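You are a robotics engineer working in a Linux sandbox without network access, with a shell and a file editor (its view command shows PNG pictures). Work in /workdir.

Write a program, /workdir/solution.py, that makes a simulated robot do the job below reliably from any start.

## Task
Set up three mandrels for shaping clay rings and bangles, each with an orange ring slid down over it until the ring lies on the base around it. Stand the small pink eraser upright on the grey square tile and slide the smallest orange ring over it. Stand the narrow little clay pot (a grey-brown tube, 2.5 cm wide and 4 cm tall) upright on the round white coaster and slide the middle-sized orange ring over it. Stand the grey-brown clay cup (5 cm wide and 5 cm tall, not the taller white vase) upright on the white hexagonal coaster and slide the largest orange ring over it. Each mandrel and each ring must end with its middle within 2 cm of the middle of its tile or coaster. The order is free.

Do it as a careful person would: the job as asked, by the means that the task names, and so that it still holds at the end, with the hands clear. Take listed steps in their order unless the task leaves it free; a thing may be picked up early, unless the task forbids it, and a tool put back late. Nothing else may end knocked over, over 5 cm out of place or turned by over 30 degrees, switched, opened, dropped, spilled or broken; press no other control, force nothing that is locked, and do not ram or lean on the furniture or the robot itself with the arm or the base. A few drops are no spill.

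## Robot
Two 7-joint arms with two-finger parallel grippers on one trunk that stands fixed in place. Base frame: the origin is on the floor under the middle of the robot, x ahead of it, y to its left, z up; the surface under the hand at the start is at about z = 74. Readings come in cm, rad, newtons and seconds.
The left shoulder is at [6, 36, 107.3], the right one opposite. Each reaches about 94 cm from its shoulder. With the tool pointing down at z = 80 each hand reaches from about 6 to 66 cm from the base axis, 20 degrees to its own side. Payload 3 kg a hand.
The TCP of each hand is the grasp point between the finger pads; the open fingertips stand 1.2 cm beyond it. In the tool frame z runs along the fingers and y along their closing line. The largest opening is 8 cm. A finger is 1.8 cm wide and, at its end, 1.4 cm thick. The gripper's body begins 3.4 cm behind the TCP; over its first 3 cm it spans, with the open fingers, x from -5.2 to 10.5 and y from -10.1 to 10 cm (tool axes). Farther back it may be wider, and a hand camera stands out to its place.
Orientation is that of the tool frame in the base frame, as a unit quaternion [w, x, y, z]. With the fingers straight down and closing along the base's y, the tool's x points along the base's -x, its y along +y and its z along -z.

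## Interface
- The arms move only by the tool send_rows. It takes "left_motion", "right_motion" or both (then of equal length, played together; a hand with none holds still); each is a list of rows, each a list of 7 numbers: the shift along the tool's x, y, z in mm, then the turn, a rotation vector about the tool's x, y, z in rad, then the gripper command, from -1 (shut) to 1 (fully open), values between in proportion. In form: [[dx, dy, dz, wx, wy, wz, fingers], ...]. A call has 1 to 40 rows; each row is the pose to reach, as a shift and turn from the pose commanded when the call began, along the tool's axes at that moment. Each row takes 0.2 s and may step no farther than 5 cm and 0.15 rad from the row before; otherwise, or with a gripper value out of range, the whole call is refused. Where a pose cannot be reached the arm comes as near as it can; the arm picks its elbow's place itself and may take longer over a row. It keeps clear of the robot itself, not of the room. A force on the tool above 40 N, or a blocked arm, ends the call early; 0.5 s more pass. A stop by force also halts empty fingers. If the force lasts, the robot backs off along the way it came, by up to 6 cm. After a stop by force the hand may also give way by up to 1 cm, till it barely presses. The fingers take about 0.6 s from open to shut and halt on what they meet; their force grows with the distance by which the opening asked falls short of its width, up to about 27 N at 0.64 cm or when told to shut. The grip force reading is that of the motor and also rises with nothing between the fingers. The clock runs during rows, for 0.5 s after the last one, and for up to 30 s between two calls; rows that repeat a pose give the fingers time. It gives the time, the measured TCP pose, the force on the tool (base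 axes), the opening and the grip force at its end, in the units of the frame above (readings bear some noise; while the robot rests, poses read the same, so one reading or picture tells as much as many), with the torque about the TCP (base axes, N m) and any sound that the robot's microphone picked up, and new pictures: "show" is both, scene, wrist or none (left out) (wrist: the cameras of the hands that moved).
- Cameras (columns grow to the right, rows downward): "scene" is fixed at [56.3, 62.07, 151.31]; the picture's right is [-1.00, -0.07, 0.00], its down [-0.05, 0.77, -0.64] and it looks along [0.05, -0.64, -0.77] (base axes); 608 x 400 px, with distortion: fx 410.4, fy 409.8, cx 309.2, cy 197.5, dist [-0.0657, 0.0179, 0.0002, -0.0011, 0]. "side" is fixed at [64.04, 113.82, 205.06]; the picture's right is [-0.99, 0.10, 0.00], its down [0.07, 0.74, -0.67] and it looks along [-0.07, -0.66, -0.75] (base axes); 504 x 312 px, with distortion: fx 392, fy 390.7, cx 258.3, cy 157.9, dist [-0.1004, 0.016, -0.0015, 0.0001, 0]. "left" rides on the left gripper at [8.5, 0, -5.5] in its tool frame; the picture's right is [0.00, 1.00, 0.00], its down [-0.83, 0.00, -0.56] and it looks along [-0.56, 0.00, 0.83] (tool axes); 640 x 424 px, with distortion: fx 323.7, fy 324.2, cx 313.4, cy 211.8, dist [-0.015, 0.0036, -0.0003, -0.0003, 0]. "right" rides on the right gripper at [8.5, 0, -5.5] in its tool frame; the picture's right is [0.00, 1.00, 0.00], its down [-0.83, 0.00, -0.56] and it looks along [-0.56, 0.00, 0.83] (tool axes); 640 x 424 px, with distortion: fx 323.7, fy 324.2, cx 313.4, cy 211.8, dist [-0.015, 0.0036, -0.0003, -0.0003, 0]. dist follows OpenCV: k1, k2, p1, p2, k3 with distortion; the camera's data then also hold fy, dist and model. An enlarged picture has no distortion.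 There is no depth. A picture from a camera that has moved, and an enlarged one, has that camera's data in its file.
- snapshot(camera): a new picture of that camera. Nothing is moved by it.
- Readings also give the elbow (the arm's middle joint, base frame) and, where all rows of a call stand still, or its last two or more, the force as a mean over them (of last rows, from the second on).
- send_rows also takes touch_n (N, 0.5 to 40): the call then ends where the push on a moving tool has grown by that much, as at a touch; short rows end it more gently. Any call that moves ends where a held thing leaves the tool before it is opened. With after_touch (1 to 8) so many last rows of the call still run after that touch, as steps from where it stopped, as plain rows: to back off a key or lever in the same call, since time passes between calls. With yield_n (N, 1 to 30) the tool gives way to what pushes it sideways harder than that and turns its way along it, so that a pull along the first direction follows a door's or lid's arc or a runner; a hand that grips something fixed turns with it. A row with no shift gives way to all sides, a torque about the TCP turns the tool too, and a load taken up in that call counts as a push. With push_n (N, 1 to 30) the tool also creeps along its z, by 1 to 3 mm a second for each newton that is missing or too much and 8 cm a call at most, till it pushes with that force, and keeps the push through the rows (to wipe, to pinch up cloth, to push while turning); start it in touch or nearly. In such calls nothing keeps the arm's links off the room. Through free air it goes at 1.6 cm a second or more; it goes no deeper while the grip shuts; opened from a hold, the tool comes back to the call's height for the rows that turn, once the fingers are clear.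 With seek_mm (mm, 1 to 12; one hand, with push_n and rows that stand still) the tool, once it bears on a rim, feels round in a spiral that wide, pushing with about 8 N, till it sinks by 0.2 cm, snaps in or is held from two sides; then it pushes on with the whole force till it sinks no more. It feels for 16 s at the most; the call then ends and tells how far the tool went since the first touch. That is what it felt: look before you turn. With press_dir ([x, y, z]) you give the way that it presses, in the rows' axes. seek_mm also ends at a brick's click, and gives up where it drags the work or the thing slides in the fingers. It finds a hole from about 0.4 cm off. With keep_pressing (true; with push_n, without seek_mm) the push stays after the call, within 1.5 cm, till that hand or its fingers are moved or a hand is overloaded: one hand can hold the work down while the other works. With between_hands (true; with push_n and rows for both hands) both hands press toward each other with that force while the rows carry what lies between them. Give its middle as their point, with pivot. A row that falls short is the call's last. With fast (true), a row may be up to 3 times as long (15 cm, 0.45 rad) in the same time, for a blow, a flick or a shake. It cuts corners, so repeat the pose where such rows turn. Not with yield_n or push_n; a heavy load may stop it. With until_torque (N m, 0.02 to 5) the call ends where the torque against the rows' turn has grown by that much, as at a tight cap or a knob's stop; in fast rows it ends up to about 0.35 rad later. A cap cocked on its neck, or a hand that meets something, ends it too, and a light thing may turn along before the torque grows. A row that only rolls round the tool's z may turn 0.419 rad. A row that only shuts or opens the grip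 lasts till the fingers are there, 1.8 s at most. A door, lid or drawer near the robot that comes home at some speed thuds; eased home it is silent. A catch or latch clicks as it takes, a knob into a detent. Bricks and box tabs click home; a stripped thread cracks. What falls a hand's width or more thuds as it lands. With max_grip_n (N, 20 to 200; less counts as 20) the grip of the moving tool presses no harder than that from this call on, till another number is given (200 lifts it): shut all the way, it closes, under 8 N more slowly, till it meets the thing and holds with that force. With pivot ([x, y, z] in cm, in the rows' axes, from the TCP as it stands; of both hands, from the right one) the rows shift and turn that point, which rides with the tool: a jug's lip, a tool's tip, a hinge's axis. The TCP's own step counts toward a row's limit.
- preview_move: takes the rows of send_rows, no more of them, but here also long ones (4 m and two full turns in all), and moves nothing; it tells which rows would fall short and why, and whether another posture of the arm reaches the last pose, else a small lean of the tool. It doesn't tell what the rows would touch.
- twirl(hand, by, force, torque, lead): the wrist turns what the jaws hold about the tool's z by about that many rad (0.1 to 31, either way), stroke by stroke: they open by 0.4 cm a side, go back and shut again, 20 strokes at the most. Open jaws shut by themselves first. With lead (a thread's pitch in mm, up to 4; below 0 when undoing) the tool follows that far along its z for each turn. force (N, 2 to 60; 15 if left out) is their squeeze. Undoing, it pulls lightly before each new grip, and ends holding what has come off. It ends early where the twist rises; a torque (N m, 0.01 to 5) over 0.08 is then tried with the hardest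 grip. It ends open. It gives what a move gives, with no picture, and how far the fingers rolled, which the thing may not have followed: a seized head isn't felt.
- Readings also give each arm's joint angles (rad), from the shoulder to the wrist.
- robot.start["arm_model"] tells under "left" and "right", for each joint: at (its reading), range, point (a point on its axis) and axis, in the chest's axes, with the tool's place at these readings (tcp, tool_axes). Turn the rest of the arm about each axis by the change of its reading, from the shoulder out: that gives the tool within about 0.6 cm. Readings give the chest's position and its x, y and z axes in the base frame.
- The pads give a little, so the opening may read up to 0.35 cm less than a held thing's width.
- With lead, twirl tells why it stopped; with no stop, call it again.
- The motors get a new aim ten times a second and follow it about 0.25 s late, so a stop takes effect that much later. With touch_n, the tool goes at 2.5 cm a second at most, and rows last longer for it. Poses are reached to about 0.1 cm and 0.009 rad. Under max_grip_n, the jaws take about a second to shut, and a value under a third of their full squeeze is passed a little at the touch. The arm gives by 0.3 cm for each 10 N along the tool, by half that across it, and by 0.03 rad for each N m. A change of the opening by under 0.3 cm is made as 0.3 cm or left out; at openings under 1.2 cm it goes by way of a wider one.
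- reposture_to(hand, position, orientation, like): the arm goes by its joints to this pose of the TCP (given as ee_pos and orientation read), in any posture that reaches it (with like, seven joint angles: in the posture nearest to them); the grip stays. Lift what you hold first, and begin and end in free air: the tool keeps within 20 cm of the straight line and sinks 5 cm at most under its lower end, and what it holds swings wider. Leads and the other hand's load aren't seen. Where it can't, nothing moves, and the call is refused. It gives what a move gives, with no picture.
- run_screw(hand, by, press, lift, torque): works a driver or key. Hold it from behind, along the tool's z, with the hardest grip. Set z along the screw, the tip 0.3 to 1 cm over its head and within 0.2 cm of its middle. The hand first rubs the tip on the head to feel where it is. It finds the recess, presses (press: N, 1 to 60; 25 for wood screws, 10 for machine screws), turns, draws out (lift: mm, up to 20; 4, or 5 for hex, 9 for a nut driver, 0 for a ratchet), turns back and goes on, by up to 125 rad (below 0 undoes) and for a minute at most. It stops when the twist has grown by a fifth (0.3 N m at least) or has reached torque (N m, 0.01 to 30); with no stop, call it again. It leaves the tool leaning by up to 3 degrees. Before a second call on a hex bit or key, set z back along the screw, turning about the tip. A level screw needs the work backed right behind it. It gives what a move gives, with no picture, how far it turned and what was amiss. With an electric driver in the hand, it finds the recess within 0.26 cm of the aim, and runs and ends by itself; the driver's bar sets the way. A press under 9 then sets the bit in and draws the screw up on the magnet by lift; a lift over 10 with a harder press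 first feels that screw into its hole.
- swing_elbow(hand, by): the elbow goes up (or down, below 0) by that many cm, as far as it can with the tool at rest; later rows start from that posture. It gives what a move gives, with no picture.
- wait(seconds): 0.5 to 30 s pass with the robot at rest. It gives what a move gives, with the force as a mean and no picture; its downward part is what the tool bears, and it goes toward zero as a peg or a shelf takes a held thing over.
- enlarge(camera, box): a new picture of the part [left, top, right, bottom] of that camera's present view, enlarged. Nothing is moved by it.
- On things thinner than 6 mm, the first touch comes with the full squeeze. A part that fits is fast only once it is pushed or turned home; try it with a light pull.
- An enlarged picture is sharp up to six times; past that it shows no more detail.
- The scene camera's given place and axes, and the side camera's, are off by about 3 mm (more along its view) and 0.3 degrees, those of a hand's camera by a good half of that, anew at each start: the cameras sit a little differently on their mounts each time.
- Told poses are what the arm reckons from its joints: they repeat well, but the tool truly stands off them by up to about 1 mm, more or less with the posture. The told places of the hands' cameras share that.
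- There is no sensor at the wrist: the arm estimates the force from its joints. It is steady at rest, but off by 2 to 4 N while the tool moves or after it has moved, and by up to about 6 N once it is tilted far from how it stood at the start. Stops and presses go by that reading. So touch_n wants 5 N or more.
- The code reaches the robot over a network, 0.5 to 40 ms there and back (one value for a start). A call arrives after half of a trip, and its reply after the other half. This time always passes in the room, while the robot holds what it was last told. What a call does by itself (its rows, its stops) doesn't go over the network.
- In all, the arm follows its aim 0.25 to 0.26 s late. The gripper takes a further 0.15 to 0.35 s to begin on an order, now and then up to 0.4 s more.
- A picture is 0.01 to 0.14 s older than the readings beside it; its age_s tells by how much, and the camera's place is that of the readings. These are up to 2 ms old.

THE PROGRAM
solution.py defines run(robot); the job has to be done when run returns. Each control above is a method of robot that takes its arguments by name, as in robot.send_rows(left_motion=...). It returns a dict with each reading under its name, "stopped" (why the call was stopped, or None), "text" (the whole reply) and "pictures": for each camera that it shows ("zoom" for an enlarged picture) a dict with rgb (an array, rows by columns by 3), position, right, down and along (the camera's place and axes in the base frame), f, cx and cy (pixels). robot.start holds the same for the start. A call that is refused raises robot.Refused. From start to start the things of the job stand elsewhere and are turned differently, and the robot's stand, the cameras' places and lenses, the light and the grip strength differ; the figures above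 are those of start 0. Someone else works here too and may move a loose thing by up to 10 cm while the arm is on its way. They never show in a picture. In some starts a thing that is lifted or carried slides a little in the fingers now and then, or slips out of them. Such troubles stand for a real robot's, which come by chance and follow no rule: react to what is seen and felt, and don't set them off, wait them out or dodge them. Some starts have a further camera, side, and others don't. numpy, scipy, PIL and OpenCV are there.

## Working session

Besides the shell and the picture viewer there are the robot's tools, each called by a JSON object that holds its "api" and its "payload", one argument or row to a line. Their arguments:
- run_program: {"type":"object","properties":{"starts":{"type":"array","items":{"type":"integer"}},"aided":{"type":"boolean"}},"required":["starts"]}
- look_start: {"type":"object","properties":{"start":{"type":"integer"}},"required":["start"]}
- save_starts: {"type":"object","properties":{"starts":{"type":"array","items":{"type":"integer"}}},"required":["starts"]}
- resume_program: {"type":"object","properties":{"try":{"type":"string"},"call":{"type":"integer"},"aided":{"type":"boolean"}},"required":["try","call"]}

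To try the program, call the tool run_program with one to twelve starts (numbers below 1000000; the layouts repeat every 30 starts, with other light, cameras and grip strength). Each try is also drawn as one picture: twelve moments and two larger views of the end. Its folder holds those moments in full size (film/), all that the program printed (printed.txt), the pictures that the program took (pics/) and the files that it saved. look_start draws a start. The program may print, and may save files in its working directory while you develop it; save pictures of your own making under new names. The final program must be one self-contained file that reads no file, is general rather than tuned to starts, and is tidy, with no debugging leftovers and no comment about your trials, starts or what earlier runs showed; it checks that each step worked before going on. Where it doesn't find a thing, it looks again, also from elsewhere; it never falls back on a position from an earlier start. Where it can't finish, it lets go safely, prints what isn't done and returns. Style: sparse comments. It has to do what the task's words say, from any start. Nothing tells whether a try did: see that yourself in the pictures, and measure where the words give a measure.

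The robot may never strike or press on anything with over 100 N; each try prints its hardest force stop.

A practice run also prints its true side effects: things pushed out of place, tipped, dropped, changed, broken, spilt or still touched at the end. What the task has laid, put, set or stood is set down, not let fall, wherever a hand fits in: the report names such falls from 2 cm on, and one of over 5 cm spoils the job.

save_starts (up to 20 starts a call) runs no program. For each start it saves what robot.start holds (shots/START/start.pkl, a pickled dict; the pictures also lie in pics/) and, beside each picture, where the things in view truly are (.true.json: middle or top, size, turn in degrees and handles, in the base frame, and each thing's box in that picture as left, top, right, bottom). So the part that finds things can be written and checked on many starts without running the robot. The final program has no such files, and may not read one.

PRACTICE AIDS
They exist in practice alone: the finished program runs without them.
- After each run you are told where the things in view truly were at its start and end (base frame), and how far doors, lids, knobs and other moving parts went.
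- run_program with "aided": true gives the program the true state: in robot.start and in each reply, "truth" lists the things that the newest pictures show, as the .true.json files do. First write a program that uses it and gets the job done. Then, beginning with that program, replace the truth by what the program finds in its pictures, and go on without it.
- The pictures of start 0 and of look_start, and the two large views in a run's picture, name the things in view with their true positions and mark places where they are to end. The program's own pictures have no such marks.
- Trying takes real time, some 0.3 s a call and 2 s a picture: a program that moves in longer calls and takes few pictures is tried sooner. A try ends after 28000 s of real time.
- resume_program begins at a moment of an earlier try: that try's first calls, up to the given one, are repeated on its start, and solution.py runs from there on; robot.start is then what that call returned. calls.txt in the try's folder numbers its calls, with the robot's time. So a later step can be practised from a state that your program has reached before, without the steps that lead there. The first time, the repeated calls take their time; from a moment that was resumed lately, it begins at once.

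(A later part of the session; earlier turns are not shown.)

{"api": "run_program", "payload": {
  "starts": [1024,1025,1026,1027,1028,1029,1030,1031,1033,1034,1035,1036]
}}

```text
start 1024: the program ran to its end; ended at 286 s after 205 calls; force stops 0; side effects: none; picture: runs/050_start1024/film.png
truly, at the start (base frame, cm): pink eraser middle [37.2, -19.8, 75.2], turned 104.0 degrees; damp clay tile middle [70.6, -6.0, 74.3], turned -120.0 degrees; small shaping ring middle [78.2, 16.6, 75.0], turned 166.0 degrees; tall clay pot middle [49.9, 15.1, 76.1], turned 156.0 degrees; round clay coaster middle [63.0, 5.5, 74.3], turned -90.0 degrees; medium shaping ring middle [76.0, 23.0, 75.0], turned -90.0 degrees; damp clay cup middle [41.0, -6.0, 76.6], turned -90.0 degrees; hexagonal clay coaster middle [76.4, 6.3, 74.3], turned 76.0 degrees; large shaping ring middle [74.0, 32.0, 75.0], turned -90.0 degrees; front end flap middle [51.8, -29.1, 89.2], turned to 22.0 degrees (shut -90.0, open 22.0); near side flap middle [63.9, -17.6, 87.1], turned to 78.0 degrees (shut -90.0, open 78.0); far side flap middle [65.8, -35.7, 89.4], turned to 26.0 degrees (shut -90.0, open 26.0); back end flap middle [79.2, -26.1, 88.3], turned to 48.0 degrees (shut -90.0, open 48.0); cardboard box middle [64.9, -27.7, 80.2], turned -84.0 degrees; clay pack middle [57.8, -28.5, 77.4], turned -85.0 degrees; clay pack middle [66.1, -27.5, 77.4], turned -83.0 degrees
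truly, at the end (base frame, cm): pink eraser middle [70.7, -6.0, 75.9], turned 180.0 degrees; damp clay tile middle [70.6, -6.0, 74.3], turned -120.0 degrees; small shaping ring middle [70.8, -6.2, 75.7], turned 117.0 degrees; tall clay pot middle [63.1, 5.4, 76.7], turned 152.0 degrees; round clay coaster middle [63.0, 5.5, 74.3], turned -90.0 degrees; medium shaping ring middle [63.2, 5.4, 75.7], turned 170.0 degrees; damp clay cup middle [76.3, 6.2, 77.2], turned -50.0 degrees; hexagonal clay coaster middle [76.4, 6.3, 74.3], turned 76.0 degrees; large shaping ring middle [76.3, 6.2, 75.7], turned -116.0 degrees; pink sponge middle [55.0, 48.5, 75.6]; far side flap middle [65.8, -35.7, 89.4], turned to 26.0 degrees (shut -90.0, open 26.0); front end flap middle [51.8, -29.1, 89.2], turned to 22.0 degrees (shut -90.0, open 22.0); rubber stamp middle [65.5, 49.5, 77.7], turned -80.0 degrees; ink pad middle [68.4, 60.5, 74.7], turned -90.0 degrees; emery cloth middle [49.1, 40.0, 74.3], its own corners [[44.1, 42.6, 75.5], [39.7, 35.4, 74.4], [60.8, 38.7, 74.5], [57.4, 43.4, 74.0]], 100% lying open; ink pad lid middle [75.7, 60.5, 74.5], turned to 180.0 degrees (shut 0.0, open 180.0)
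truly, parts that move: front end flap turns from -90 (shut) to 22 (open) degrees: 22 at the start, 22 to 22 on the way, 22 at the end; near side flap turns from -90 (shut) to 78 (open) degrees: 78 at the start, 78 to 78 on the way, 78 at the end; far side flap turns from -90 (shut) to 26 (open) degrees: 26 at the start, 26 to 26 on the way, 26 at the end; back end flap turns from -90 (shut) to 48 (open) degrees: 48 at the start, 48 to 48 on the way, 48 at the end; ink pad lid turns from 0 (shut) to 180 (open) degrees: 180 at the start, 180 to 180 on the way, 180 at the end
Trying again: stopped in row 4 (left hand): the held thing left the tool; the commanded pose is now the measured one.

start 1025: the program ran to its end; ended at 346 s after 239 calls; force stops 0; side effects: none; picture: runs/050_start1025/film.png
truly, at the start (base frame, cm): pink eraser middle [68.3, -12.7, 75.2], turned 0.0 degrees; damp clay tile middle [57.3, -13.6, 74.3], turned -68.0 degrees; small shaping ring middle [68.3, 10.4, 75.0], turned 162.0 degrees; tall clay pot middle [28.3, 19.8, 76.1], turned -87.0 degrees; round clay coaster middle [53.0, 0.5, 74.3], turned -90.0 degrees; medium shaping ring middle [66.3, 19.4, 75.0], turned 68.0 degrees; damp clay cup middle [31.0, -11.0, 76.6], turned -90.0 degrees; hexagonal clay coaster middle [63.0, 0.0, 74.3], turned -90.0 degrees; large shaping ring middle [64.0, 27.0, 75.0], turned -90.0 degrees; near side flap middle [53.9, -22.6, 87.1], turned to 78.0 degrees (shut -90.0, open 78.0); front end flap middle [41.8, -34.1, 89.2], turned to 22.0 degrees (shut -90.0, open 22.0); back end flap middle [69.2, -31.1, 88.3], turned to 48.0 degrees (shut -90.0, open 48.0); far side flap middle [55.8, -40.7, 89.4], turned to 26.0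 degrees (shut -90.0, open 26.0); clay crumb middle [51.6, -9.7, 74.3], turned -50.0 degrees; clay chiminea middle [36.5, 18.5, 79.2], turned -106.0 degrees; cardboard box middle [54.9, -32.7, 80.2], turned -84.0 degrees
truly, at the end (base frame, cm): pink eraser middle [57.2, -13.4, 75.9], turned -99.0 degrees; damp clay tile middle [57.3, -13.6, 74.3], turned -68.0 degrees; small shaping ring middle [57.2, -13.7, 75.7], turned 102.0 degrees; tall clay pot middle [53.2, 0.6, 76.7], turned 103.0 degrees; round clay coaster middle [53.0, 0.5, 74.3], turned -90.0 degrees; medium shaping ring middle [53.1, 0.6, 75.7], turned 48.0 degrees; damp clay cup middle [63.1, 0.0, 77.2], turned -163.0 degrees; hexagonal clay coaster middle [63.0, 0.0, 74.3], turned -90.0 degrees; large shaping ring middle [63.1, -0.1, 75.7], turned 156.0 degrees; art brush middle [64.0, 65.6, 86.6], turned -72.0 degrees; art brush middle [65.0, 66.3, 86.6], turned -40.0 degrees; art brush middle [64.8, 69.0, 86.4], turned 5.0 degrees; art brush middle [65.5, 67.9, 86.6], turned 8.0 degrees; far side flap middle [55.8, -40.7, 89.4], turned to 26.0 degrees (shut -90.0, open 26.0); brush jar middle [63.3, 67.6, 81.5], turned -90.0 degrees; wooden modelling spatula middle [46.5, 63.3, 74.2], turned 0.0 degrees
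truly, parts that move: near side flap turns from -90 (shut) to 78 (open) degrees: 78 at the start, 78 to 78 on the way, 78 at the end; front end flap turns from -90 (shut) to 22 (open) degrees: 22 at the start, 22 to 22 on the way, 22 at the end; back end flap turns from -90 (shut) to 48 (open) degrees: 48 at the start, 48 to 48 on the way, 48 at the end; far side flap turns from -90 (shut) to 26 (open) degrees: 26 at the start, 26 to 26 on the way, 26 at the end
Trying again: stopped in row 4 (left hand): the held thing left the tool; the commanded pose is now the measured one.
Trying again: stopped in row 1 (left hand): the held thing left the tool; the commanded pose is now the measured one.

start 1026: the program ran to its end; ended at 274 s after 195 calls; force stops 0; side effects: none; picture: runs/050_start1026/film.png
truly, at the start (base frame, cm): pink eraser middle [52.0, -2.5, 75.2], turned -22.0 degrees; damp clay tile middle [70.0, -0.8, 74.3], turned -5.0 degrees; small shaping ring middle [76.7, 20.8, 75.0], turned 56.0 degrees; tall clay pot middle [51.3, 18.8, 76.1], turned 94.0 degrees; round clay coaster middle [63.0, 10.5, 74.3], turned -90.0 degrees; medium shaping ring middle [74.1, 29.2, 75.0], turned 162.0 degrees; damp clay cup middle [41.0, -1.0, 76.6], turned -90.0 degrees; hexagonal clay coaster middle [77.0, 10.5, 74.3], turned 0.0 degrees; large shaping ring middle [74.0, 37.0, 75.0], turned -90.0 degrees; front end flap middle [51.8, -24.1, 89.2], turned to 22.0 degrees (shut -90.0, open 22.0); clay chiminea middle [46.5, 28.5, 79.2], turned -106.0 degrees; round sponge middle [42.1, -9.7, 76.6]; sanding sponge middle [39.3, 37.3, 75.3]; near side flap middle [63.9, -12.6, 87.1], turned to 78.0 degrees (shut -90.0, open 78.0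); green clay shaper middle [46.1, -5.8, 74.5], turned -4.0 degrees; emery cloth middle [49.1, 45.0, 74.3], its own corners [[44.1, 47.6, 75.5], [39.7, 40.4, 74.4], [60.8, 43.7, 74.5], [57.4, 48.4, 74.0]], 100% lying open
truly, at the end (base frame, cm): pink eraser middle [69.9, -0.7, 75.9], turned 38.0 degrees; damp clay tile middle [70.0, -0.8, 74.3], turned -5.0 degrees; small shaping ring middle [70.1, -1.1, 75.7], turned 5.0 degrees; tall clay pot middle [63.0, 10.7, 76.7], turned 74.0 degrees; round clay coaster middle [63.0, 10.5, 74.3], turned -90.0 degrees; medium shaping ring middle [63.0, 10.6, 75.7], turned 162.0 degrees; damp clay cup middle [77.1, 10.5, 77.2], turned -10.0 degrees; hexagonal clay coaster middle [77.0, 10.5, 74.3], turned 0.0 degrees; large shaping ring middle [77.2, 10.5, 75.7], turned -48.0 degrees; clay roller middle [45.5, 73.0, 76.5], turned -90.0 degrees; pink sponge middle [55.0, 53.5, 75.6]; care card middle [56.5, 64.0, 74.0], its own corners [[49.9, 60.7, 74.0], [62.6, 59.8, 74.0], [63.1, 67.3, 74.0], [50.4, 68.2, 74.0]], 100% lying open; art brush middle [74.0, 75.7, 86.6], turned -72.0 degrees; canvas board middle [39.5, 73.0, 74.6], turned -90.0 degrees; art brush middle [75.0, 76.3, 86.6], turned -40.0 degrees; rubber stamp middle [65.5, 54.5, 77.7], turned -80.0 degrees
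truly, parts that move: front end flap turns from -90 (shut) to 22 (open) degrees: 22 at the start, 22 to 22 on the way, 22 at the end; near side flap turns from -90 (shut) to 78 (open) degrees: 78 at the start, 78 to 78 on the way, 78 at the end; far side flap turns from -90 (shut) to 26 (open) degrees: 26 at the start, 26 to 26 on the way, 26 at the end; back end flap turns from -90 (shut) to 48 (open) degrees: 48 at the start, 48 to 48 on the way, 48 at the end
Trying again: stopped in row 5 (left hand): the held thing left the tool; the commanded pose is now the measured one.

start 1027: the program ran to its end; ended at 394 s after 248 calls; force stops 0; side effects: none; picture: runs/050_start1027/film.png
truly, at the start (base frame, cm): pink eraser middle [53.5, -33.5, 75.2], turned -33.0 degrees; damp clay tile middle [67.1, -10.3, 74.3], turned -109.0 degrees; small shaping ring middle [81.6, -8.0, 75.0], turned 130.0 degrees; tall clay pot middle [55.8, 14.6, 76.1], turned 96.0 degrees; round clay coaster middle [68.0, 5.5, 74.3], turned -90.0 degrees; medium shaping ring middle [82.4, 16.5, 75.0], turned 87.0 degrees; damp clay cup middle [42.2, -5.6, 76.5], turned -6.0 degrees; hexagonal clay coaster middle [81.4, 0.8, 74.3], turned 173.0 degrees; large shaping ring middle [81.6, 29.6, 75.0], turned -137.0 degrees; front end flap middle [56.8, -29.1, 89.2], turned to 22.0 degrees (shut -90.0, open 22.0); clay chiminea middle [51.5, 23.5, 79.2], turned -106.0 degrees; round sponge middle [47.1, -14.7, 76.6]; yellow slip cup middle [53.5, -17.1, 75.6], turned -90.0 degrees; near side flap middle [68.9, -17.6, 87.1], turned to 78.0 degrees (shut -90.0, open 78.0); sanding sponge middle [44.3, 32.3, 75.3]; paper towel middle [50.6, 19.6, 74.0], its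 own corners [[43.3, 27.5, 74.0], [44.1, 9.2, 74.0], [59.6, 10.4, 74.0], [56.0, 31.6, 74.0]], 100% lying open
truly, at the end (base frame, cm): pink eraser middle [67.0, -10.3, 75.9], turned 128.0 degrees; damp clay tile middle [67.2, -10.3, 74.3], turned -109.0 degrees; small shaping ring middle [67.1, -10.5, 75.7], turned 69.0 degrees; tall clay pot middle [68.0, 5.4, 76.7], turned 76.0 degrees; round clay coaster middle [68.1, 5.5, 74.3], turned -90.0 degrees; medium shaping ring middle [68.3, 5.9, 75.7], turned 66.0 degrees; damp clay cup middle [81.3, 1.0, 77.2], turned 74.0 degrees; hexagonal clay coaster middle [81.4, 0.8, 74.3], turned 173.0 degrees; large shaping ring middle [81.2, 1.0, 75.7], turned -138.0 degrees; clay roller middle [50.5, 68.0, 76.5], turned -90.0 degrees; canvas board middle [44.5, 68.0, 74.6], turned -90.0 degrees; care card middle [61.5, 59.0, 74.0], its own corners [[54.9, 55.7, 74.0], [67.6, 54.8, 74.0], [68.1, 62.3, 74.0], [55.4, 63.2, 74.0]], 100% lying open; pink sponge middle [60.0, 48.5, 75.6]; wooden modelling spatula middle [61.5, 68.3, 74.2], turned 0.0 degrees; art brush middle [79.0, 70.7, 86.6], turned -72.0 degrees; water bowl middle [62.5, 78.5, 76.8], turned -90.0 degrees
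truly, parts that move: front end flap turns from -90 (shut) to 22 (open) degrees: 22 at the start, 22 to 22 on the way, 22 at the end; near side flap turns from -90 (shut) to 78 (open) degrees: 78 at the start, 78 to 78 on the way, 78 at the end; far side flap turns from -90 (shut) to 26 (open) degrees: 26 at the start, 26 to 26 on the way, 26 at the end; back end flap turns from -90 (shut) to 48 (open) degrees: 48 at the start, 48 to 48 on the way, 48 at the end

start 1028: the program ran to its end; ended at 257 s after 176 calls; force stops 0; side effects: none; picture: runs/050_start1028/film.png
truly, at the start (base frame, cm): pink eraser middle [53.8, -9.3, 75.2], turned 77.0 degrees; damp clay tile middle [61.2, -2.4, 74.3], turned 4.0 degrees; small shaping ring middle [64.6, 17.9, 75.0], turned -116.0 degrees; tall clay pot middle [38.9, 20.4, 76.1], turned 71.0 degrees; round clay coaster middle [53.0, 10.5, 74.3], turned -90.0 degrees; medium shaping ring middle [66.0, 28.0, 75.0], turned -90.0 degrees; damp clay cup middle [31.0, -1.0, 76.6], turned -90.0 degrees; hexagonal clay coaster middle [63.0, 10.0, 74.3], turned -90.0 degrees; large shaping ring middle [64.0, 37.0, 75.0], turned -90.0 degrees; near side flap middle [53.9, -12.6, 87.1], turned to 78.0 degrees (shut -90.0, open 78.0); front end flap middle [41.8, -24.1, 89.2], turned to 22.0 degrees (shut -90.0, open 22.0); clay crumb middle [51.6, 0.3, 74.3], turned -50.0 degrees; clay crumb middle [51.7, 1.2, 74.2], turned -90.0 degrees; yellow slip cup middle [38.5, -12.1, 75.6], turned -90.0 degrees; back end flap middle [69.2, -21.1, 88.3], turned to 48.0 degrees (shut -90.0, open 48.0); far side flap middle [55.8, -30.7, 89.4], turned to 26.0 degrees (shut -90.0, open 26.0)
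truly, at the end (base frame, cm): pink eraser middle [61.2, -2.3, 75.9], turned 77.0 degrees; damp clay tile middle [61.2, -2.4, 74.3], turned 4.0 degrees; small shaping ring middle [61.3, -2.6, 75.7], turned -155.0 degrees; tall clay pot middle [53.0, 10.5, 76.7], turned 60.0 degrees; round clay coaster middle [53.0, 10.5, 74.3], turned -90.0 degrees; medium shaping ring middle [53.1, 10.6, 75.7], turned -120.0 degrees; damp clay cup middle [63.1, 10.0, 77.2], turned -70.0 degrees; hexagonal clay coaster middle [63.0, 10.0, 74.3], turned -90.0 degrees; large shaping ring middle [63.1, 10.0, 75.7], turned -149.0 degrees; rubber stamp middle [55.5, 54.5, 77.7], turned -80.0 degrees; pink sponge middle [45.0, 53.5, 75.6]; care card middle [46.5, 64.0, 74.0], its own corners [[39.9, 60.6, 74.0], [52.6, 59.8, 74.0], [53.1, 67.3, 74.0], [40.4, 68.2, 74.0]], 100% lying open; ink pad middle [58.4, 65.5, 74.7], turned -90.0 degrees; clay roller middle [35.5, 73.0, 76.5], turned -90.0 degrees; far side flap middle [55.8, -30.7, 89.4], turned to 26.0 degrees (shut -90.0, open 26.0); ink pad lid middle [65.7, 65.5, 74.5], turned to 180.0 degrees (shut 0.0, open 180.0)
truly, parts that move: near side flap turns from -90 (shut) to 78 (open) degrees: 78 at the start, 78 to 78 on the way, 78 at the end; front end flap turns from -90 (shut) to 22 (open) degrees: 22 at the start, 22 to 22 on the way, 22 at the end; back end flap turns from -90 (shut) to 48 (open) degrees: 48 at the start, 48 to 48 on the way, 48 at the end; far side flap turns from -90 (shut) to 26 (open) degrees: 26 at the start, 26 to 26 on the way, 26 at the end; ink pad lid turns from 0 (shut) to 180 (open) degrees: 180 at the start, 180 to 180 on the way, 180 at the end

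start 1029: the program ran to its end; ended at 309 s after 209 calls; force stops 0; side effects: none; picture: runs/050_start1029/film.png
truly, at the start (base frame, cm): pink eraser middle [43.9, -31.0, 75.2], turned 117.0 degrees; damp clay tile middle [76.0, -11.0, 74.3], turned 123.0 degrees; small shaping ring middle [73.4, 11.2, 75.0], turned 145.0 degrees; tall clay pot middle [51.2, 7.5, 76.1], turned -131.0 degrees; round clay coaster middle [63.0, 0.5, 74.3], turned -90.0 degrees; medium shaping ring middle [76.7, 18.8, 75.0], turned 129.0 degrees; damp clay cup middle [41.0, -11.0, 76.6], turned -90.0 degrees; hexagonal clay coaster middle [73.0, 0.0, 74.3], turned -90.0 degrees; large shaping ring middle [74.0, 27.0, 75.0], turned -90.0 degrees; near side flap middle [63.9, -22.6, 87.1], turned to 78.0 degrees (shut -90.0, open 78.0); front end flap middle [51.8, -34.1, 89.2], turned to 22.0 degrees (shut -90.0, open 22.0); far side flap middle [65.8, -40.7, 89.4], turned to 26.0 degrees (shut -90.0, open 26.0); back end flap middle [79.2, -31.0, 88.3], turned to 48.0 degrees (shut -90.0, open 48.0); cardboard box middle [64.9, -32.7, 80.2], turned -84.0 degrees; packing paper middle [73.7, -34.2, 81.2], its own corners [[73.0, -28.4, 74.4], [71.1, -37.9, 74.4], [71.1, -38.0, 85.9], [73.5, -28.2, 86.8]], 11% lying open; clay pack middle [66.1, -32.5, 77.4], turned -83.0 degrees
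truly, at the end (base frame, cm): pink eraser middle [76.0, -11.0, 75.9], turned 58.0 degrees; damp clay tile middle [76.0, -11.0, 74.3], turned 123.0 degrees; small shaping ring middle [76.0, -10.9, 75.7], turned 55.0 degrees; tall clay pot middle [63.1, 0.5, 76.7], turned -151.0 degrees; round clay coaster middle [63.0, 0.5, 74.3], turned -90.0 degrees; medium shaping ring middle [63.1, 0.4, 75.7], turned 98.0 degrees; damp clay cup middle [73.0, 0.0, 77.2], turned -30.0 degrees; hexagonal clay coaster middle [73.0, 0.0, 74.3], turned -90.0 degrees; large shaping ring middle [73.1, 0.0, 75.7], turned -140.0 degrees; clay roller middle [45.5, 63.0, 76.5], turned -90.0 degrees; art brush middle [74.0, 65.7, 86.6], turned -72.0 degrees; lump of soft clay middle [37.0, 63.5, 76.6]; far side flap middle [65.8, -40.7, 89.4], turned to 26.0 degrees (shut -90.0, open 26.0); front end flap middle [51.8, -34.1, 89.2], turned to 22.0 degrees (shut -90.0, open 22.0); art brush middle [75.0, 66.3, 86.6], turned -40.0 degrees; canvas board middle [39.5, 63.0, 74.6], turned -90.0 degrees
truly, parts that move: near side flap turns from -90 (shut) to 78 (open) degrees: 78 at the start, 78 to 78 on the way, 78 at the end; front end flap turns from -90 (shut) to 22 (open) degrees: 22 at the start, 22 to 22 on the way, 22 at the end; far side flap turns from -90 (shut) to 26 (open) degrees: 26 at the start, 26 to 26 on the way, 26 at the end; back end flap turns from -90 (shut) to 48 (open) degrees: 48 at the start, 48 to 48 on the way, 48 at the end

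start 1030: the program ran to its end; ended at 262 s after 180 calls; force stops 0; side effects: none; picture: runs/050_start1030/film.png
truly, at the start (base frame, cm): pink eraser middle [49.3, -13.7, 75.2], turned 180.0 degrees; damp clay tile middle [57.1, -15.8, 74.3], turned 101.0 degrees; small shaping ring middle [66.0, 10.0, 75.0], turned -90.0 degrees; tall clay pot middle [42.9, 10.2, 76.1], turned -154.0 degrees; round clay coaster middle [53.0, 0.5, 74.3], turned -90.0 degrees; medium shaping ring middle [65.3, 16.0, 75.0], turned 8.0 degrees; damp clay cup middle [33.9, -32.0, 76.5], turned 50.0 degrees; hexagonal clay coaster middle [64.5, 0.6, 74.3], turned -157.0 degrees; large shaping ring middle [65.2, 24.5, 75.0], turned 31.0 degrees; near side flap middle [53.9, -22.6, 87.1], turned to 78.0 degrees (shut -90.0, open 78.0); back end flap middle [69.2, -31.0, 88.3], turned to 48.0 degrees (shut -90.0, open 48.0); far side flap middle [55.8, -40.7, 89.4], turned to 26.0 degrees (shut -90.0, open 26.0); packing paper middle [63.7, -34.2, 81.2], its own corners [[63.0, -28.4, 74.4], [61.1, -37.9, 74.4], [61.1, -38.0, 85.9], [63.5, -28.2, 86.8]], 11% lying open; front end flap middle [41.8, -34.1, 89.2], turned to 22.0 degrees (shut -90.0, open 22.0); cardboard box middle [54.9, -32.7, 80.2], turned -84.0 degrees; clay pack middle [56.1, -32.5, 77.4], turned -83.0 degrees
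truly, at the end (base frame, cm): pink eraser middle [57.1, -14.5, 75.9], turned 169.0 degrees; damp clay tile middle [57.1, -15.8, 74.3], turned 101.0 degrees; small shaping ring middle [57.0, -14.6, 75.7], turned -121.0 degrees; tall clay pot middle [53.0, 0.6, 76.7], turned 177.0 degrees; round clay coaster middle [53.0, 0.5, 74.3], turned -90.0 degrees; medium shaping ring middle [53.1, 0.4, 75.7], turned -32.0 degrees; damp clay cup middle [64.5, 0.6, 77.2], turned 40.0 degrees; hexagonal clay coaster middle [64.5, 0.6, 74.3], turned -157.0 degrees; large shaping ring middle [64.6, 0.6, 75.7], turned 0.0 degrees; art brush middle [64.0, 65.7, 86.6], turned -72.0 degrees; art brush middle [65.0, 66.3, 86.6], turned -40.0 degrees; art brush middle [64.8, 69.0, 86.4], turned 5.0 degrees; art brush middle [65.5, 68.0, 86.6], turned 8.0 degrees; far side flap middle [55.8, -40.7, 89.4], turned to 26.0 degrees (shut -90.0, open 26.0); brush jar middle [63.3, 67.6, 81.5], turned -90.0 degrees; wooden modelling spatula middle [46.5, 63.3, 74.2], turned 0.0 degrees
truly, parts that move: near side flap turns from -90 (shut) to 78 (open) degrees: 78 at the start, 78 to 78 on the way, 78 at the end; back end flap turns from -90 (shut) to 48 (open) degrees: 48 at the start, 48 to 48 on the way, 48 at the end; far side flap turns from -90 (shut) to 26 (open) degrees: 26 at the start, 26 to 26 on the way, 26 at the end; front end flap turns from -90 (shut) to 22 (open) degrees: 22 at the start, 22 to 22 on the way, 22 at the end

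start 1031: the program ran to its end; ended at 321 s after 215 calls; force stops 0; side effects: none; picture: runs/050_start1031/film.png
truly, at the start (base frame, cm): pink eraser middle [59.2, -19.8, 75.2], turned 146.0 degrees; damp clay tile middle [67.1, -15.7, 74.3], turned -3.0 degrees; small shaping ring middle [65.1, 7.1, 75.0], turned 163.0 degrees; tall clay pot middle [41.1, 7.0, 76.1], turned 137.0 degrees; round clay coaster middle [54.4, 0.7, 74.3], turned -3.0 degrees; medium shaping ring middle [63.8, 18.9, 75.0], turned -79.0 degrees; damp clay cup middle [31.0, -11.0, 76.6], turned -90.0 degrees; hexagonal clay coaster middle [63.0, 0.0, 74.3], turned -90.0 degrees; large shaping ring middle [64.0, 27.0, 75.0], turned -90.0 degrees; near side flap middle [53.9, -22.6, 87.1], turned to 78.0 degrees (shut -90.0, open 78.0); back end flap middle [69.2, -31.1, 88.3], turned to 48.0 degrees (shut -90.0, open 48.0); far side flap middle [55.8, -40.7, 89.4], turned to 26.0 degrees (shut -90.0, open 26.0); packing paper middle [63.7, -34.2, 81.2], its own corners [[63.0, -28.4, 74.4], [61.1, -37.9, 74.4], [61.1, -38.0, 85.9], [63.5, -28.2, 86.8]], 11% lying open; front end flap middle [41.8, -34.1, 89.2], turned to 22.0 degrees (shut -90.0, open 22.0); cardboard box middle [54.9, -32.7, 80.2], turned -84.0 degrees; clay pack middle [56.1, -32.5, 77.4], turned -83.0 degrees
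truly, at the end (base frame, cm): pink eraser middle [66.3, -15.0, 75.9], turned -133.0 degrees; damp clay tile middle [67.1, -15.7, 74.3], turned -3.0 degrees; small shaping ring middle [66.4, -14.8, 75.7], turned 142.0 degrees; tall clay pot middle [54.4, 0.8, 76.7], turned 117.0 degrees; round clay coaster middle [54.4, 0.7, 74.3], turned -3.0 degrees; medium shaping ring middle [54.4, 0.8, 75.7], turned -159.0 degrees; damp clay cup middle [62.9, 0.0, 77.2], turned -40.0 degrees; hexagonal clay coaster middle [63.0, 0.0, 74.3], turned -90.0 degrees; large shaping ring middle [63.0, -0.1, 75.7], turned -117.0 degrees; art brush middle [64.0, 65.6, 86.6], turned -72.0 degrees; art brush middle [65.0, 66.3, 86.6], turned -40.0 degrees; art brush middle [64.8, 69.0, 86.4], turned 5.0 degrees; art brush middle [65.5, 67.9, 86.6], turned 8.0 degrees; far side flap middle [55.8, -40.7, 89.4], turned to 26.0 degrees (shut -90.0, open 26.0); brush jar middle [63.3, 67.6, 81.5], turned -90.0 degrees; wooden modelling spatula middle [46.5, 63.3, 74.2], turned 0.0 degrees
truly, parts that move: near side flap turns from -90 (shut) to 78 (open) degrees: 78 at the start, 78 to 78 on the way, 78 at the end; back end flap turns from -90 (shut) to 48 (open) degrees: 48 at the start, 48 to 48 on the way, 48 at the end; far side flap turns from -90 (shut) to 26 (open) degrees: 26 at the start, 26 to 26 on the way, 26 at the end; front end flap turns from -90 (shut) to 22 (open) degrees: 22 at the start, 22 to 22 on the way, 22 at the end

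start 1033: the program ran to its end; ended at 285 s after 190 calls; force stops 0; side effects: none; picture: runs/050_start1033/film.png
truly, at the start (base frame, cm): pink eraser middle [36.1, -33.4, 75.2], turned 16.0 degrees; damp clay tile middle [60.5, -16.0, 74.3], turned 80.0 degrees; small shaping ring middle [61.1, 4.0, 75.0], turned -155.0 degrees; tall clay pot middle [44.3, 6.7, 76.1], turned 173.0 degrees; round clay coaster middle [53.0, 0.5, 74.3], turned -90.0 degrees; medium shaping ring middle [67.3, 6.5, 75.0], turned 94.0 degrees; damp clay cup middle [48.8, -16.3, 76.5], turned -100.0 degrees; hexagonal clay coaster middle [66.7, -3.9, 74.3], turned 99.0 degrees; large shaping ring middle [64.7, 19.4, 75.0], turned -76.0 degrees; near side flap middle [53.9, -22.6, 87.1], turned to 78.0 degrees (shut -90.0, open 78.0); front end flap middle [41.8, -34.1, 89.2], turned to 22.0 degrees (shut -90.0, open 22.0); far side flap middle [55.8, -40.7, 89.4], turned to 26.0 degrees (shut -90.0, open 26.0); clay pack middle [47.8, -33.5, 77.4], turned -85.0 degrees; cardboard box middle [54.9, -32.7, 80.2], turned -84.0 degrees; yellow slip cup middle [38.5, -22.1, 75.6], turned -90.0 degrees; clay pack middle [56.1, -32.5, 77.4], turned -83.0 degrees
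truly, at the end (base frame, cm): pink eraser middle [60.5, -14.8, 75.9], turned -45.0 degrees; damp clay tile middle [60.5, -16.0, 74.3], turned 80.0 degrees; small shaping ring middle [60.6, -15.0, 75.7], turned -125.0 degrees; tall clay pot middle [53.0, 0.6, 76.7], turned 162.0 degrees; round clay coaster middle [53.0, 0.5, 74.3], turned -90.0 degrees; medium shaping ring middle [53.0, 0.5, 75.7], turned 54.0 degrees; damp clay cup middle [66.7, -3.9, 77.2], turned -11.0 degrees; hexagonal clay coaster middle [66.7, -3.9, 74.3], turned 99.0 degrees; large shaping ring middle [66.7, -4.1, 75.7], turned -65.0 degrees; art brush middle [64.0, 65.6, 86.6], turned -72.0 degrees; art brush middle [65.0, 66.3, 86.6], turned -40.0 degrees; art brush middle [64.8, 69.0, 86.4], turned 5.0 degrees; art brush middle [65.5, 67.9, 86.6], turned 8.0 degrees; far side flap middle [55.8, -40.7, 89.4], turned to 26.0 degrees (shut -90.0, open 26.0); brush jar middle [63.3, 67.6, 81.5], turned -90.0 degrees; wooden modelling spatula middle [46.5, 63.3, 74.2], turned 0.0 degrees
truly, parts that move: near side flap turns from -90 (shut) to 78 (open) degrees: 78 at the start, 78 to 78 on the way, 78 at the end; front end flap turns from -90 (shut) to 22 (open) degrees: 22 at the start, 22 to 22 on the way, 22 at the end; far side flap turns from -90 (shut) to 26 (open) degrees: 26 at the start, 26 to 26 on the way, 26 at the end; back end flap turns from -90 (shut) to 48 (open) degrees: 48 at the start, 48 to 48 on the way, 48 at the end

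start 1034: the program ran to its end; ended at 254 s after 181 calls; force stops 0; side effects: none; picture: runs/050_start1034/film.png
truly, at the start (base frame, cm): pink eraser middle [44.5, -17.9, 75.2], turned -90.0 degrees; damp clay tile middle [57.5, -9.0, 74.3], turned -90.0 degrees; small shaping ring middle [66.0, 10.0, 75.0], turned -90.0 degrees; tall clay pot middle [37.2, 9.0, 76.1], turned -90.0 degrees; round clay coaster middle [53.0, 0.5, 74.3], turned -90.0 degrees; medium shaping ring middle [66.0, 18.0, 75.0], turned -90.0 degrees; damp clay cup middle [31.0, -11.0, 76.6], turned -90.0 degrees; hexagonal clay coaster middle [63.0, 0.0, 74.3], turned -90.0 degrees; large shaping ring middle [64.0, 27.0, 75.0], turned -90.0 degrees; near side flap middle [53.9, -22.6, 87.1], turned to 78.0 degrees (shut -90.0, open 78.0); back end flap middle [69.2, -31.1, 88.3], turned to 48.0 degrees (shut -90.0, open 48.0); packing paper middle [63.7, -34.2, 81.2], its own corners [[63.0, -28.4, 74.4], [61.1, -37.9, 74.4], [61.1, -38.0, 85.9], [63.5, -28.2, 86.8]], 11% lying open; far side flap middle [55.8, -40.7, 89.4], turned to 26.0 degrees (shut -90.0, open 26.0); front end flap middle [41.8, -34.1, 89.2], turned to 22.0 degrees (shut -90.0, open 22.0); cardboard box middle [54.9, -32.7, 80.2], turned -84.0 degrees; clay pack middle [56.1, -32.5, 77.4], turned -83.0 degrees
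truly, at the end (base frame, cm): pink eraser middle [57.5, -8.9, 75.9], turned -60.0 degrees; damp clay tile middle [57.5, -9.0, 74.3], turned -90.0 degrees; small shaping ring middle [57.6, -9.0, 75.7], turned -130.0 degrees; tall clay pot middle [53.1, 0.4, 76.7], turned -90.0 degrees; round clay coaster middle [53.0, 0.5, 74.3], turned -90.0 degrees; medium shaping ring middle [53.1, 0.4, 75.7], turned -130.0 degrees; damp clay cup middle [62.9, 0.1, 77.2], turned -40.0 degrees; hexagonal clay coaster middle [63.0, 0.0, 74.3], turned -90.0 degrees; large shaping ring middle [62.9, 0.0, 75.7], turned -110.0 degrees; art brush middle [64.0, 65.6, 86.6], turned -72.0 degrees; art brush middle [65.0, 66.3, 86.6], turned -40.0 degrees; art brush middle [64.8, 69.0, 86.4], turned 5.0 degrees; far side flap middle [55.8, -40.7, 89.4], turned to 26.0 degrees (shut -90.0, open 26.0); brush jar middle [63.3, 67.6, 81.5], turned -90.0 degrees; wooden modelling spatula middle [46.5, 63.3, 74.2], turned 0.0 degrees; clay roller middle [35.5, 63.0, 76.5], turned -90.0 degrees
truly, parts that move: near side flap turns from -90 (shut) to 78 (open) degrees: 78 at the start, 78 to 78 on the way, 78 at the end; back end flap turns from -90 (shut) to 48 (open) degrees: 48 at the start, 48 to 48 on the way, 48 at the end; far side flap turns from -90 (shut) to 26 (open) degrees: 26 at the start, 26 to 26 on the way, 26 at the end; front end flap turns from -90 (shut) to 22 (open) degrees: 22 at the start, 22 to 22 on the way, 22 at the end

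start 1035: the program ran to its end; ended at 271 s after 182 calls; force stops 0; side effects: none; picture: runs/050_start1035/film.png
truly, at the start (base frame, cm): pink eraser middle [64.0, -16.2, 75.2], turned 180.0 degrees; damp clay tile middle [56.4, -15.7, 74.3], turned 25.0 degrees; small shaping ring middle [62.9, 13.4, 75.0], turned 96.0 degrees; tall clay pot middle [40.8, 10.3, 76.1], turned -90.0 degrees; round clay coaster middle [53.0, 0.5, 74.3], turned -90.0 degrees; medium shaping ring middle [67.7, 19.4, 75.0], turned -5.0 degrees; damp clay cup middle [27.9, -29.0, 76.5], turned -133.0 degrees; hexagonal clay coaster middle [63.2, -3.1, 74.3], turned 51.0 degrees; large shaping ring middle [64.0, 27.0, 75.0], turned -90.0 degrees; near side flap middle [53.9, -22.6, 87.1], turned to 78.0 degrees (shut -90.0, open 78.0); front end flap middle [41.8, -34.1, 89.2], turned to 22.0 degrees (shut -90.0, open 22.0); back end flap middle [69.2, -31.1, 88.3], turned to 48.0 degrees (shut -90.0, open 48.0); far side flap middle [55.8, -40.7, 89.4], turned to 26.0 degrees (shut -90.0, open 26.0); packing paper middle [63.7, -34.2, 81.2], its own corners [[63.0, -28.4, 74.4], [61.1, -37.9, 74.4], [61.1, -38.0, 85.9], [63.5, -28.2, 86.8]], 11% lying open; cardboard box middle [54.9, -32.7, 80.2], turned -84.0 degrees; clay pack middle [56.1, -32.5, 77.4], turned -83.0 degrees
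truly, at the end (base frame, cm): pink eraser middle [56.4, -14.4, 75.9], turned -180.0 degrees; damp clay tile middle [56.4, -15.7, 74.3], turned 25.0 degrees; small shaping ring middle [56.5, -14.6, 75.7], turned 96.0 degrees; tall clay pot middle [53.0, 0.4, 76.7], turned -110.0 degrees; round clay coaster middle [53.0, 0.5, 74.3], turned -90.0 degrees; medium shaping ring middle [53.0, 0.4, 75.7], turned -35.0 degrees; damp clay cup middle [63.0, -3.1, 77.2], turned -32.0 degrees; hexagonal clay coaster middle [63.2, -3.1, 74.3], turned 51.0 degrees; large shaping ring middle [63.2, -3.1, 75.7], turned -130.0 degrees; art brush middle [64.0, 65.6, 86.6], turned -72.0 degrees; art brush middle [65.0, 66.3, 86.6], turned -40.0 degrees; art brush middle [64.8, 69.0, 86.4], turned 5.0 degrees; art brush middle [65.5, 67.9, 86.6], turned 8.0 degrees; far side flap middle [55.8, -40.7, 89.4], turned to 26.0 degrees (shut -90.0, open 26.0); brush jar middle [63.3, 67.6, 81.5], turned -90.0 degrees; wooden modelling spatula middle [46.5, 63.3, 74.2], turned 0.0 degrees
truly, parts that move: near side flap turns from -90 (shut) to 78 (open) degrees: 78 at the start, 78 to 78 on the way, 78 at the end; front end flap turns from -90 (shut) to 22 (open) degrees: 22 at the start, 22 to 22 on the way, 22 at the end; back end flap turns from -90 (shut) to 48 (open) degrees: 48 at the start, 48 to 48 on the way, 48 at the end; far side flap turns from -90 (shut) to 26 (open) degrees: 26 at the start, 26 to 26 on the way, 26 at the end

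start 1036: the program ran to its end; ended at 297 s after 199 calls; force stops 0; side effects: none; picture: runs/050_start1036/film.png
truly, at the start (base frame, cm): pink eraser middle [45.9, -6.1, 75.2], turned 86.0 degrees; damp clay tile middle [49.0, -16.9, 74.3], turned 94.0 degrees; small shaping ring middle [59.4, 5.1, 75.0], turned 164.0 degrees; tall clay pot middle [37.8, 12.3, 76.1], turned -165.0 degrees; round clay coaster middle [48.0, 0.5, 74.3], turned -90.0 degrees; medium shaping ring middle [59.4, 18.9, 75.0], turned 155.0 degrees; damp clay cup middle [30.0, -10.8, 76.5], turned -97.0 degrees; hexagonal clay coaster middle [59.2, -6.3, 74.3], turned 114.0 degrees; large shaping ring middle [59.0, 27.0, 75.0], turned -90.0 degrees; near side flap middle [48.9, -22.6, 87.1], turned to 78.0 degrees (shut -90.0, open 78.0); front end flap middle [36.8, -34.1, 89.2], turned to 22.0 degrees (shut -90.0, open 22.0); far side flap middle [50.8, -40.7, 89.4], turned to 26.0 degrees (shut -90.0, open 26.0); back end flap middle [64.2, -31.1, 88.3], turned to 48.0 degrees (shut -90.0, open 48.0); cardboard box middle [49.9, -32.7, 80.2], turned -84.0 degrees; packing paper middle [58.7, -34.2, 81.2], its own corners [[58.0, -28.4, 74.4], [56.1, -37.9, 74.4], [56.1, -38.0, 85.9], [58.5, -28.2, 86.8]], 11% lying open; clay pack middle [51.1, -32.5, 77.4], turned -83.0 degrees
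truly, at the end (base frame, cm): pink eraser middle [48.9, -15.5, 75.9], turned 96.0 degrees; damp clay tile middle [49.0, -16.9, 74.3], turned 94.0 degrees; small shaping ring middle [48.8, -15.8, 75.7], turned 144.0 degrees; tall clay pot middle [47.9, 0.5, 76.7], turned 55.0 degrees; round clay coaster middle [48.0, 0.5, 74.3], turned -90.0 degrees; medium shaping ring middle [47.8, 0.5, 75.7], turned 155.0 degrees; damp clay cup middle [59.0, -6.3, 77.2], turned -48.0 degrees; hexagonal clay coaster middle [59.2, -6.3, 74.3], turned 114.0 degrees; large shaping ring middle [59.1, -6.3, 75.7], turned -111.0 degrees; art brush middle [59.0, 65.6, 86.6], turned -72.0 degrees; art brush middle [60.0, 66.3, 86.6], turned -40.0 degrees; art brush middle [60.5, 67.9, 86.6], turned 8.0 degrees; art brush middle [59.8, 69.0, 86.4], turned 5.0 degrees; far side flap middle [50.8, -40.7, 89.4], turned to 26.0 degrees (shut -90.0, open 26.0); brush jar middle [58.3, 67.6, 81.5], turned -90.0 degrees; wooden modelling spatula middle [41.5, 63.3, 74.2], turned 0.0 degrees
truly, parts that move: near side flap turns from -90 (shut) to 78 (open) degrees: 78 at the start, 78 to 78 on the way, 78 at the end; front end flap turns from -90 (shut) to 22 (open) degrees: 22 at the start, 22 to 22 on the way, 22 at the end; far side flap turns from -90 (shut) to 26 (open) degrees: 26 at the start, 26 to 26 on the way, 26 at the end; back end flap turns from -90 (shut) to 48 (open) degrees: 48 at the start, 48 to 48 on the way, 48 at the end
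```

```bash
cd /workdir && cmp solution.py dev/final_047.py && echo same && wc -l solution.py && python3 -m py_compile solution.py && echo compiles && grep -nE "open\(|pickle|truth|np\.load|imwrite|\.save\(|start ?[0-9]{2,}|TODO|debug" solution.py; echo ---; grep -n "#" solution.py | head -80; echo ---; cat dev/ends.py; ls
```

```text
same
1552 solution.py
compiles
---
655:        # Low clutter is the median height of a column; tall things may overhang what is seen under them.
673:        # Broad, flat clutter may carry thin parts that stereo misses.
730:# The left hand as spheres (x, y, z, radius) in the tool frame; the right one is its mirror image.
---
"""Paste-free check is not possible (truth only in replies); this montages the last film frames instead."""
import sys,glob
from PIL import Image, ImageDraw
runs=sorted(glob.glob(f'/workdir/runs/{sys.argv[1]}_start*'))
W,H=400,300
im=Image.new('RGB',(W*4,H*((len(runs)+3)//4)))
for i,r in enumerate(runs):
    f=sorted(glob.glob(r+'/film/*.png'))[-1]
    p=Image.open(f).convert('RGB'); w,h=p.size
    p=p.crop((int(w*.35),int(h*.15),int(w*.85),int(h*.72))).resize((W,H),Image.LANCZOS)
    ImageDraw.Draw(p).text((4,4),r.split('_')[-1]+' '+f.split('/')[-1],fill=(255,255,0))
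    im.paste(p,(W*(i%4),H*(i//4)))
im.save('/workdir/dev/m1.png')
__pycache__
dev
pics
runs
shots
solution.py
start0
```

```bash
cd /workdir && python3 dev/ends.py 050; ls -la dev/m1.png
```

```text
-rw-r--r-- 1 agent agent 1389398 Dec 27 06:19 dev/m1.png
```

View /workdir/dev/m1.png

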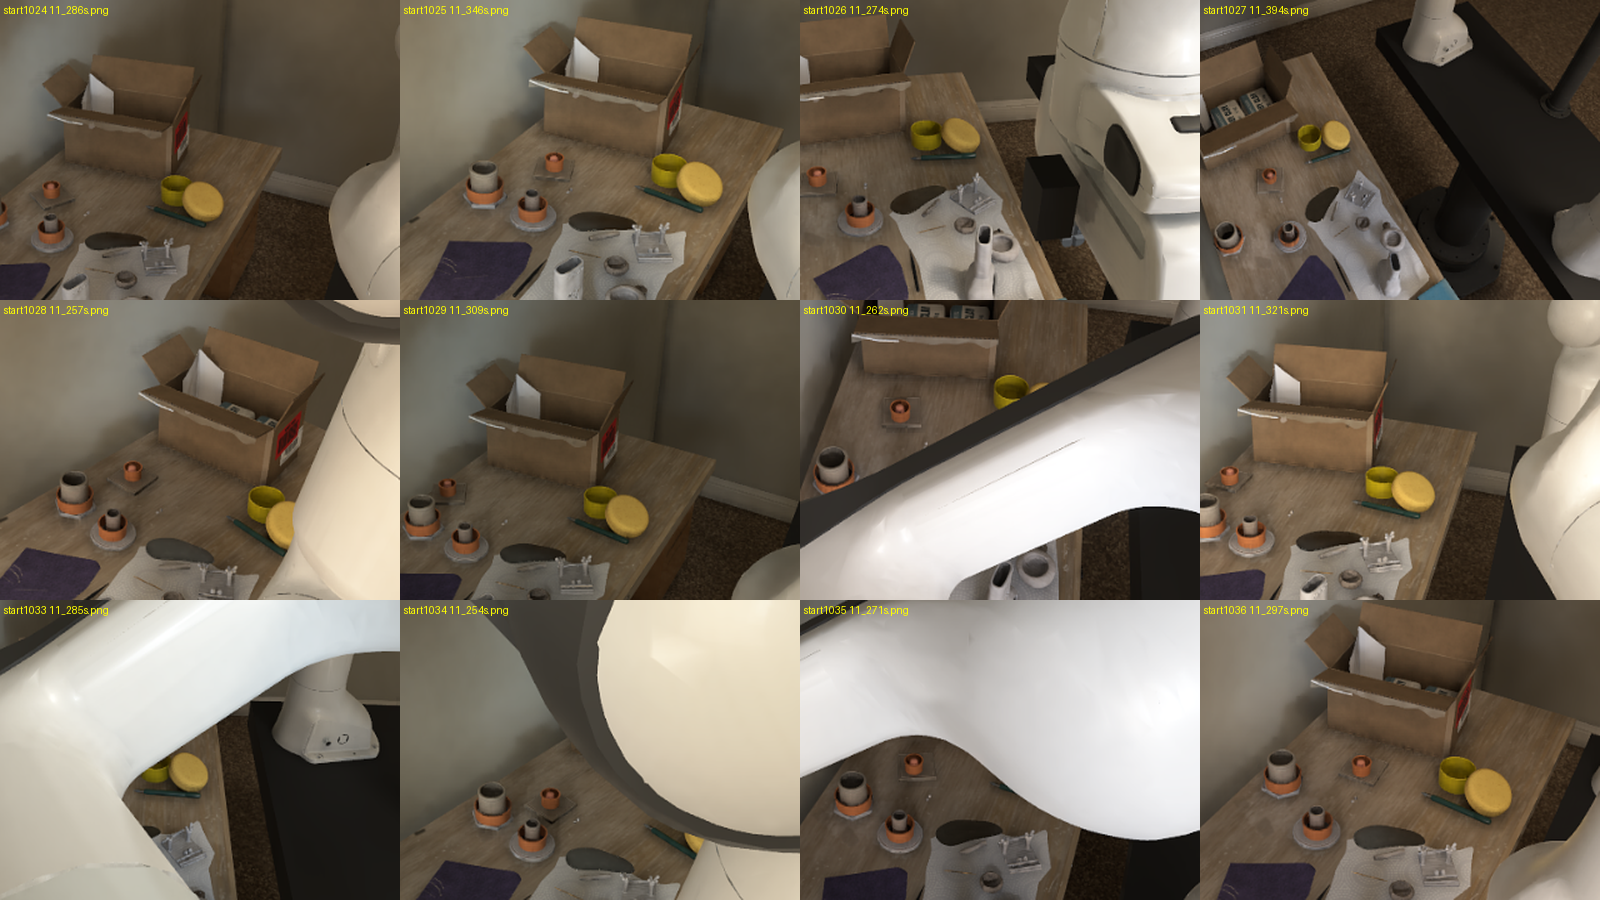

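```bash
cd /workdir && for r in runs/047_start* runs/050_start*; do echo "== $r"; cat $r/printed.txt | head -30; done
```

```text
== runs/047_start1032
== runs/047_start1042
== runs/047_start1045
== runs/047_start1046
Trying again: stopped in row 4 (left hand): the held thing left the tool; the commanded pose is now the measured one.
== runs/050_start1024
Trying again: stopped in row 4 (left hand): the held thing left the tool; the commanded pose is now the measured one.
== runs/050_start1025
Trying again: stopped in row 4 (left hand): the held thing left the tool; the commanded pose is now the measured one.
Trying again: stopped in row 1 (left hand): the held thing left the tool; the commanded pose is now the measured one.
== runs/050_start1026
Trying again: stopped in row 5 (left hand): the held thing left the tool; the commanded pose is now the measured one.
== runs/050_start1027
== runs/050_start1028
== runs/050_start1029
== runs/050_start1030
== runs/050_start1031
== runs/050_start1033
== runs/050_start1034
== runs/050_start1035
== runs/050_start1036
```

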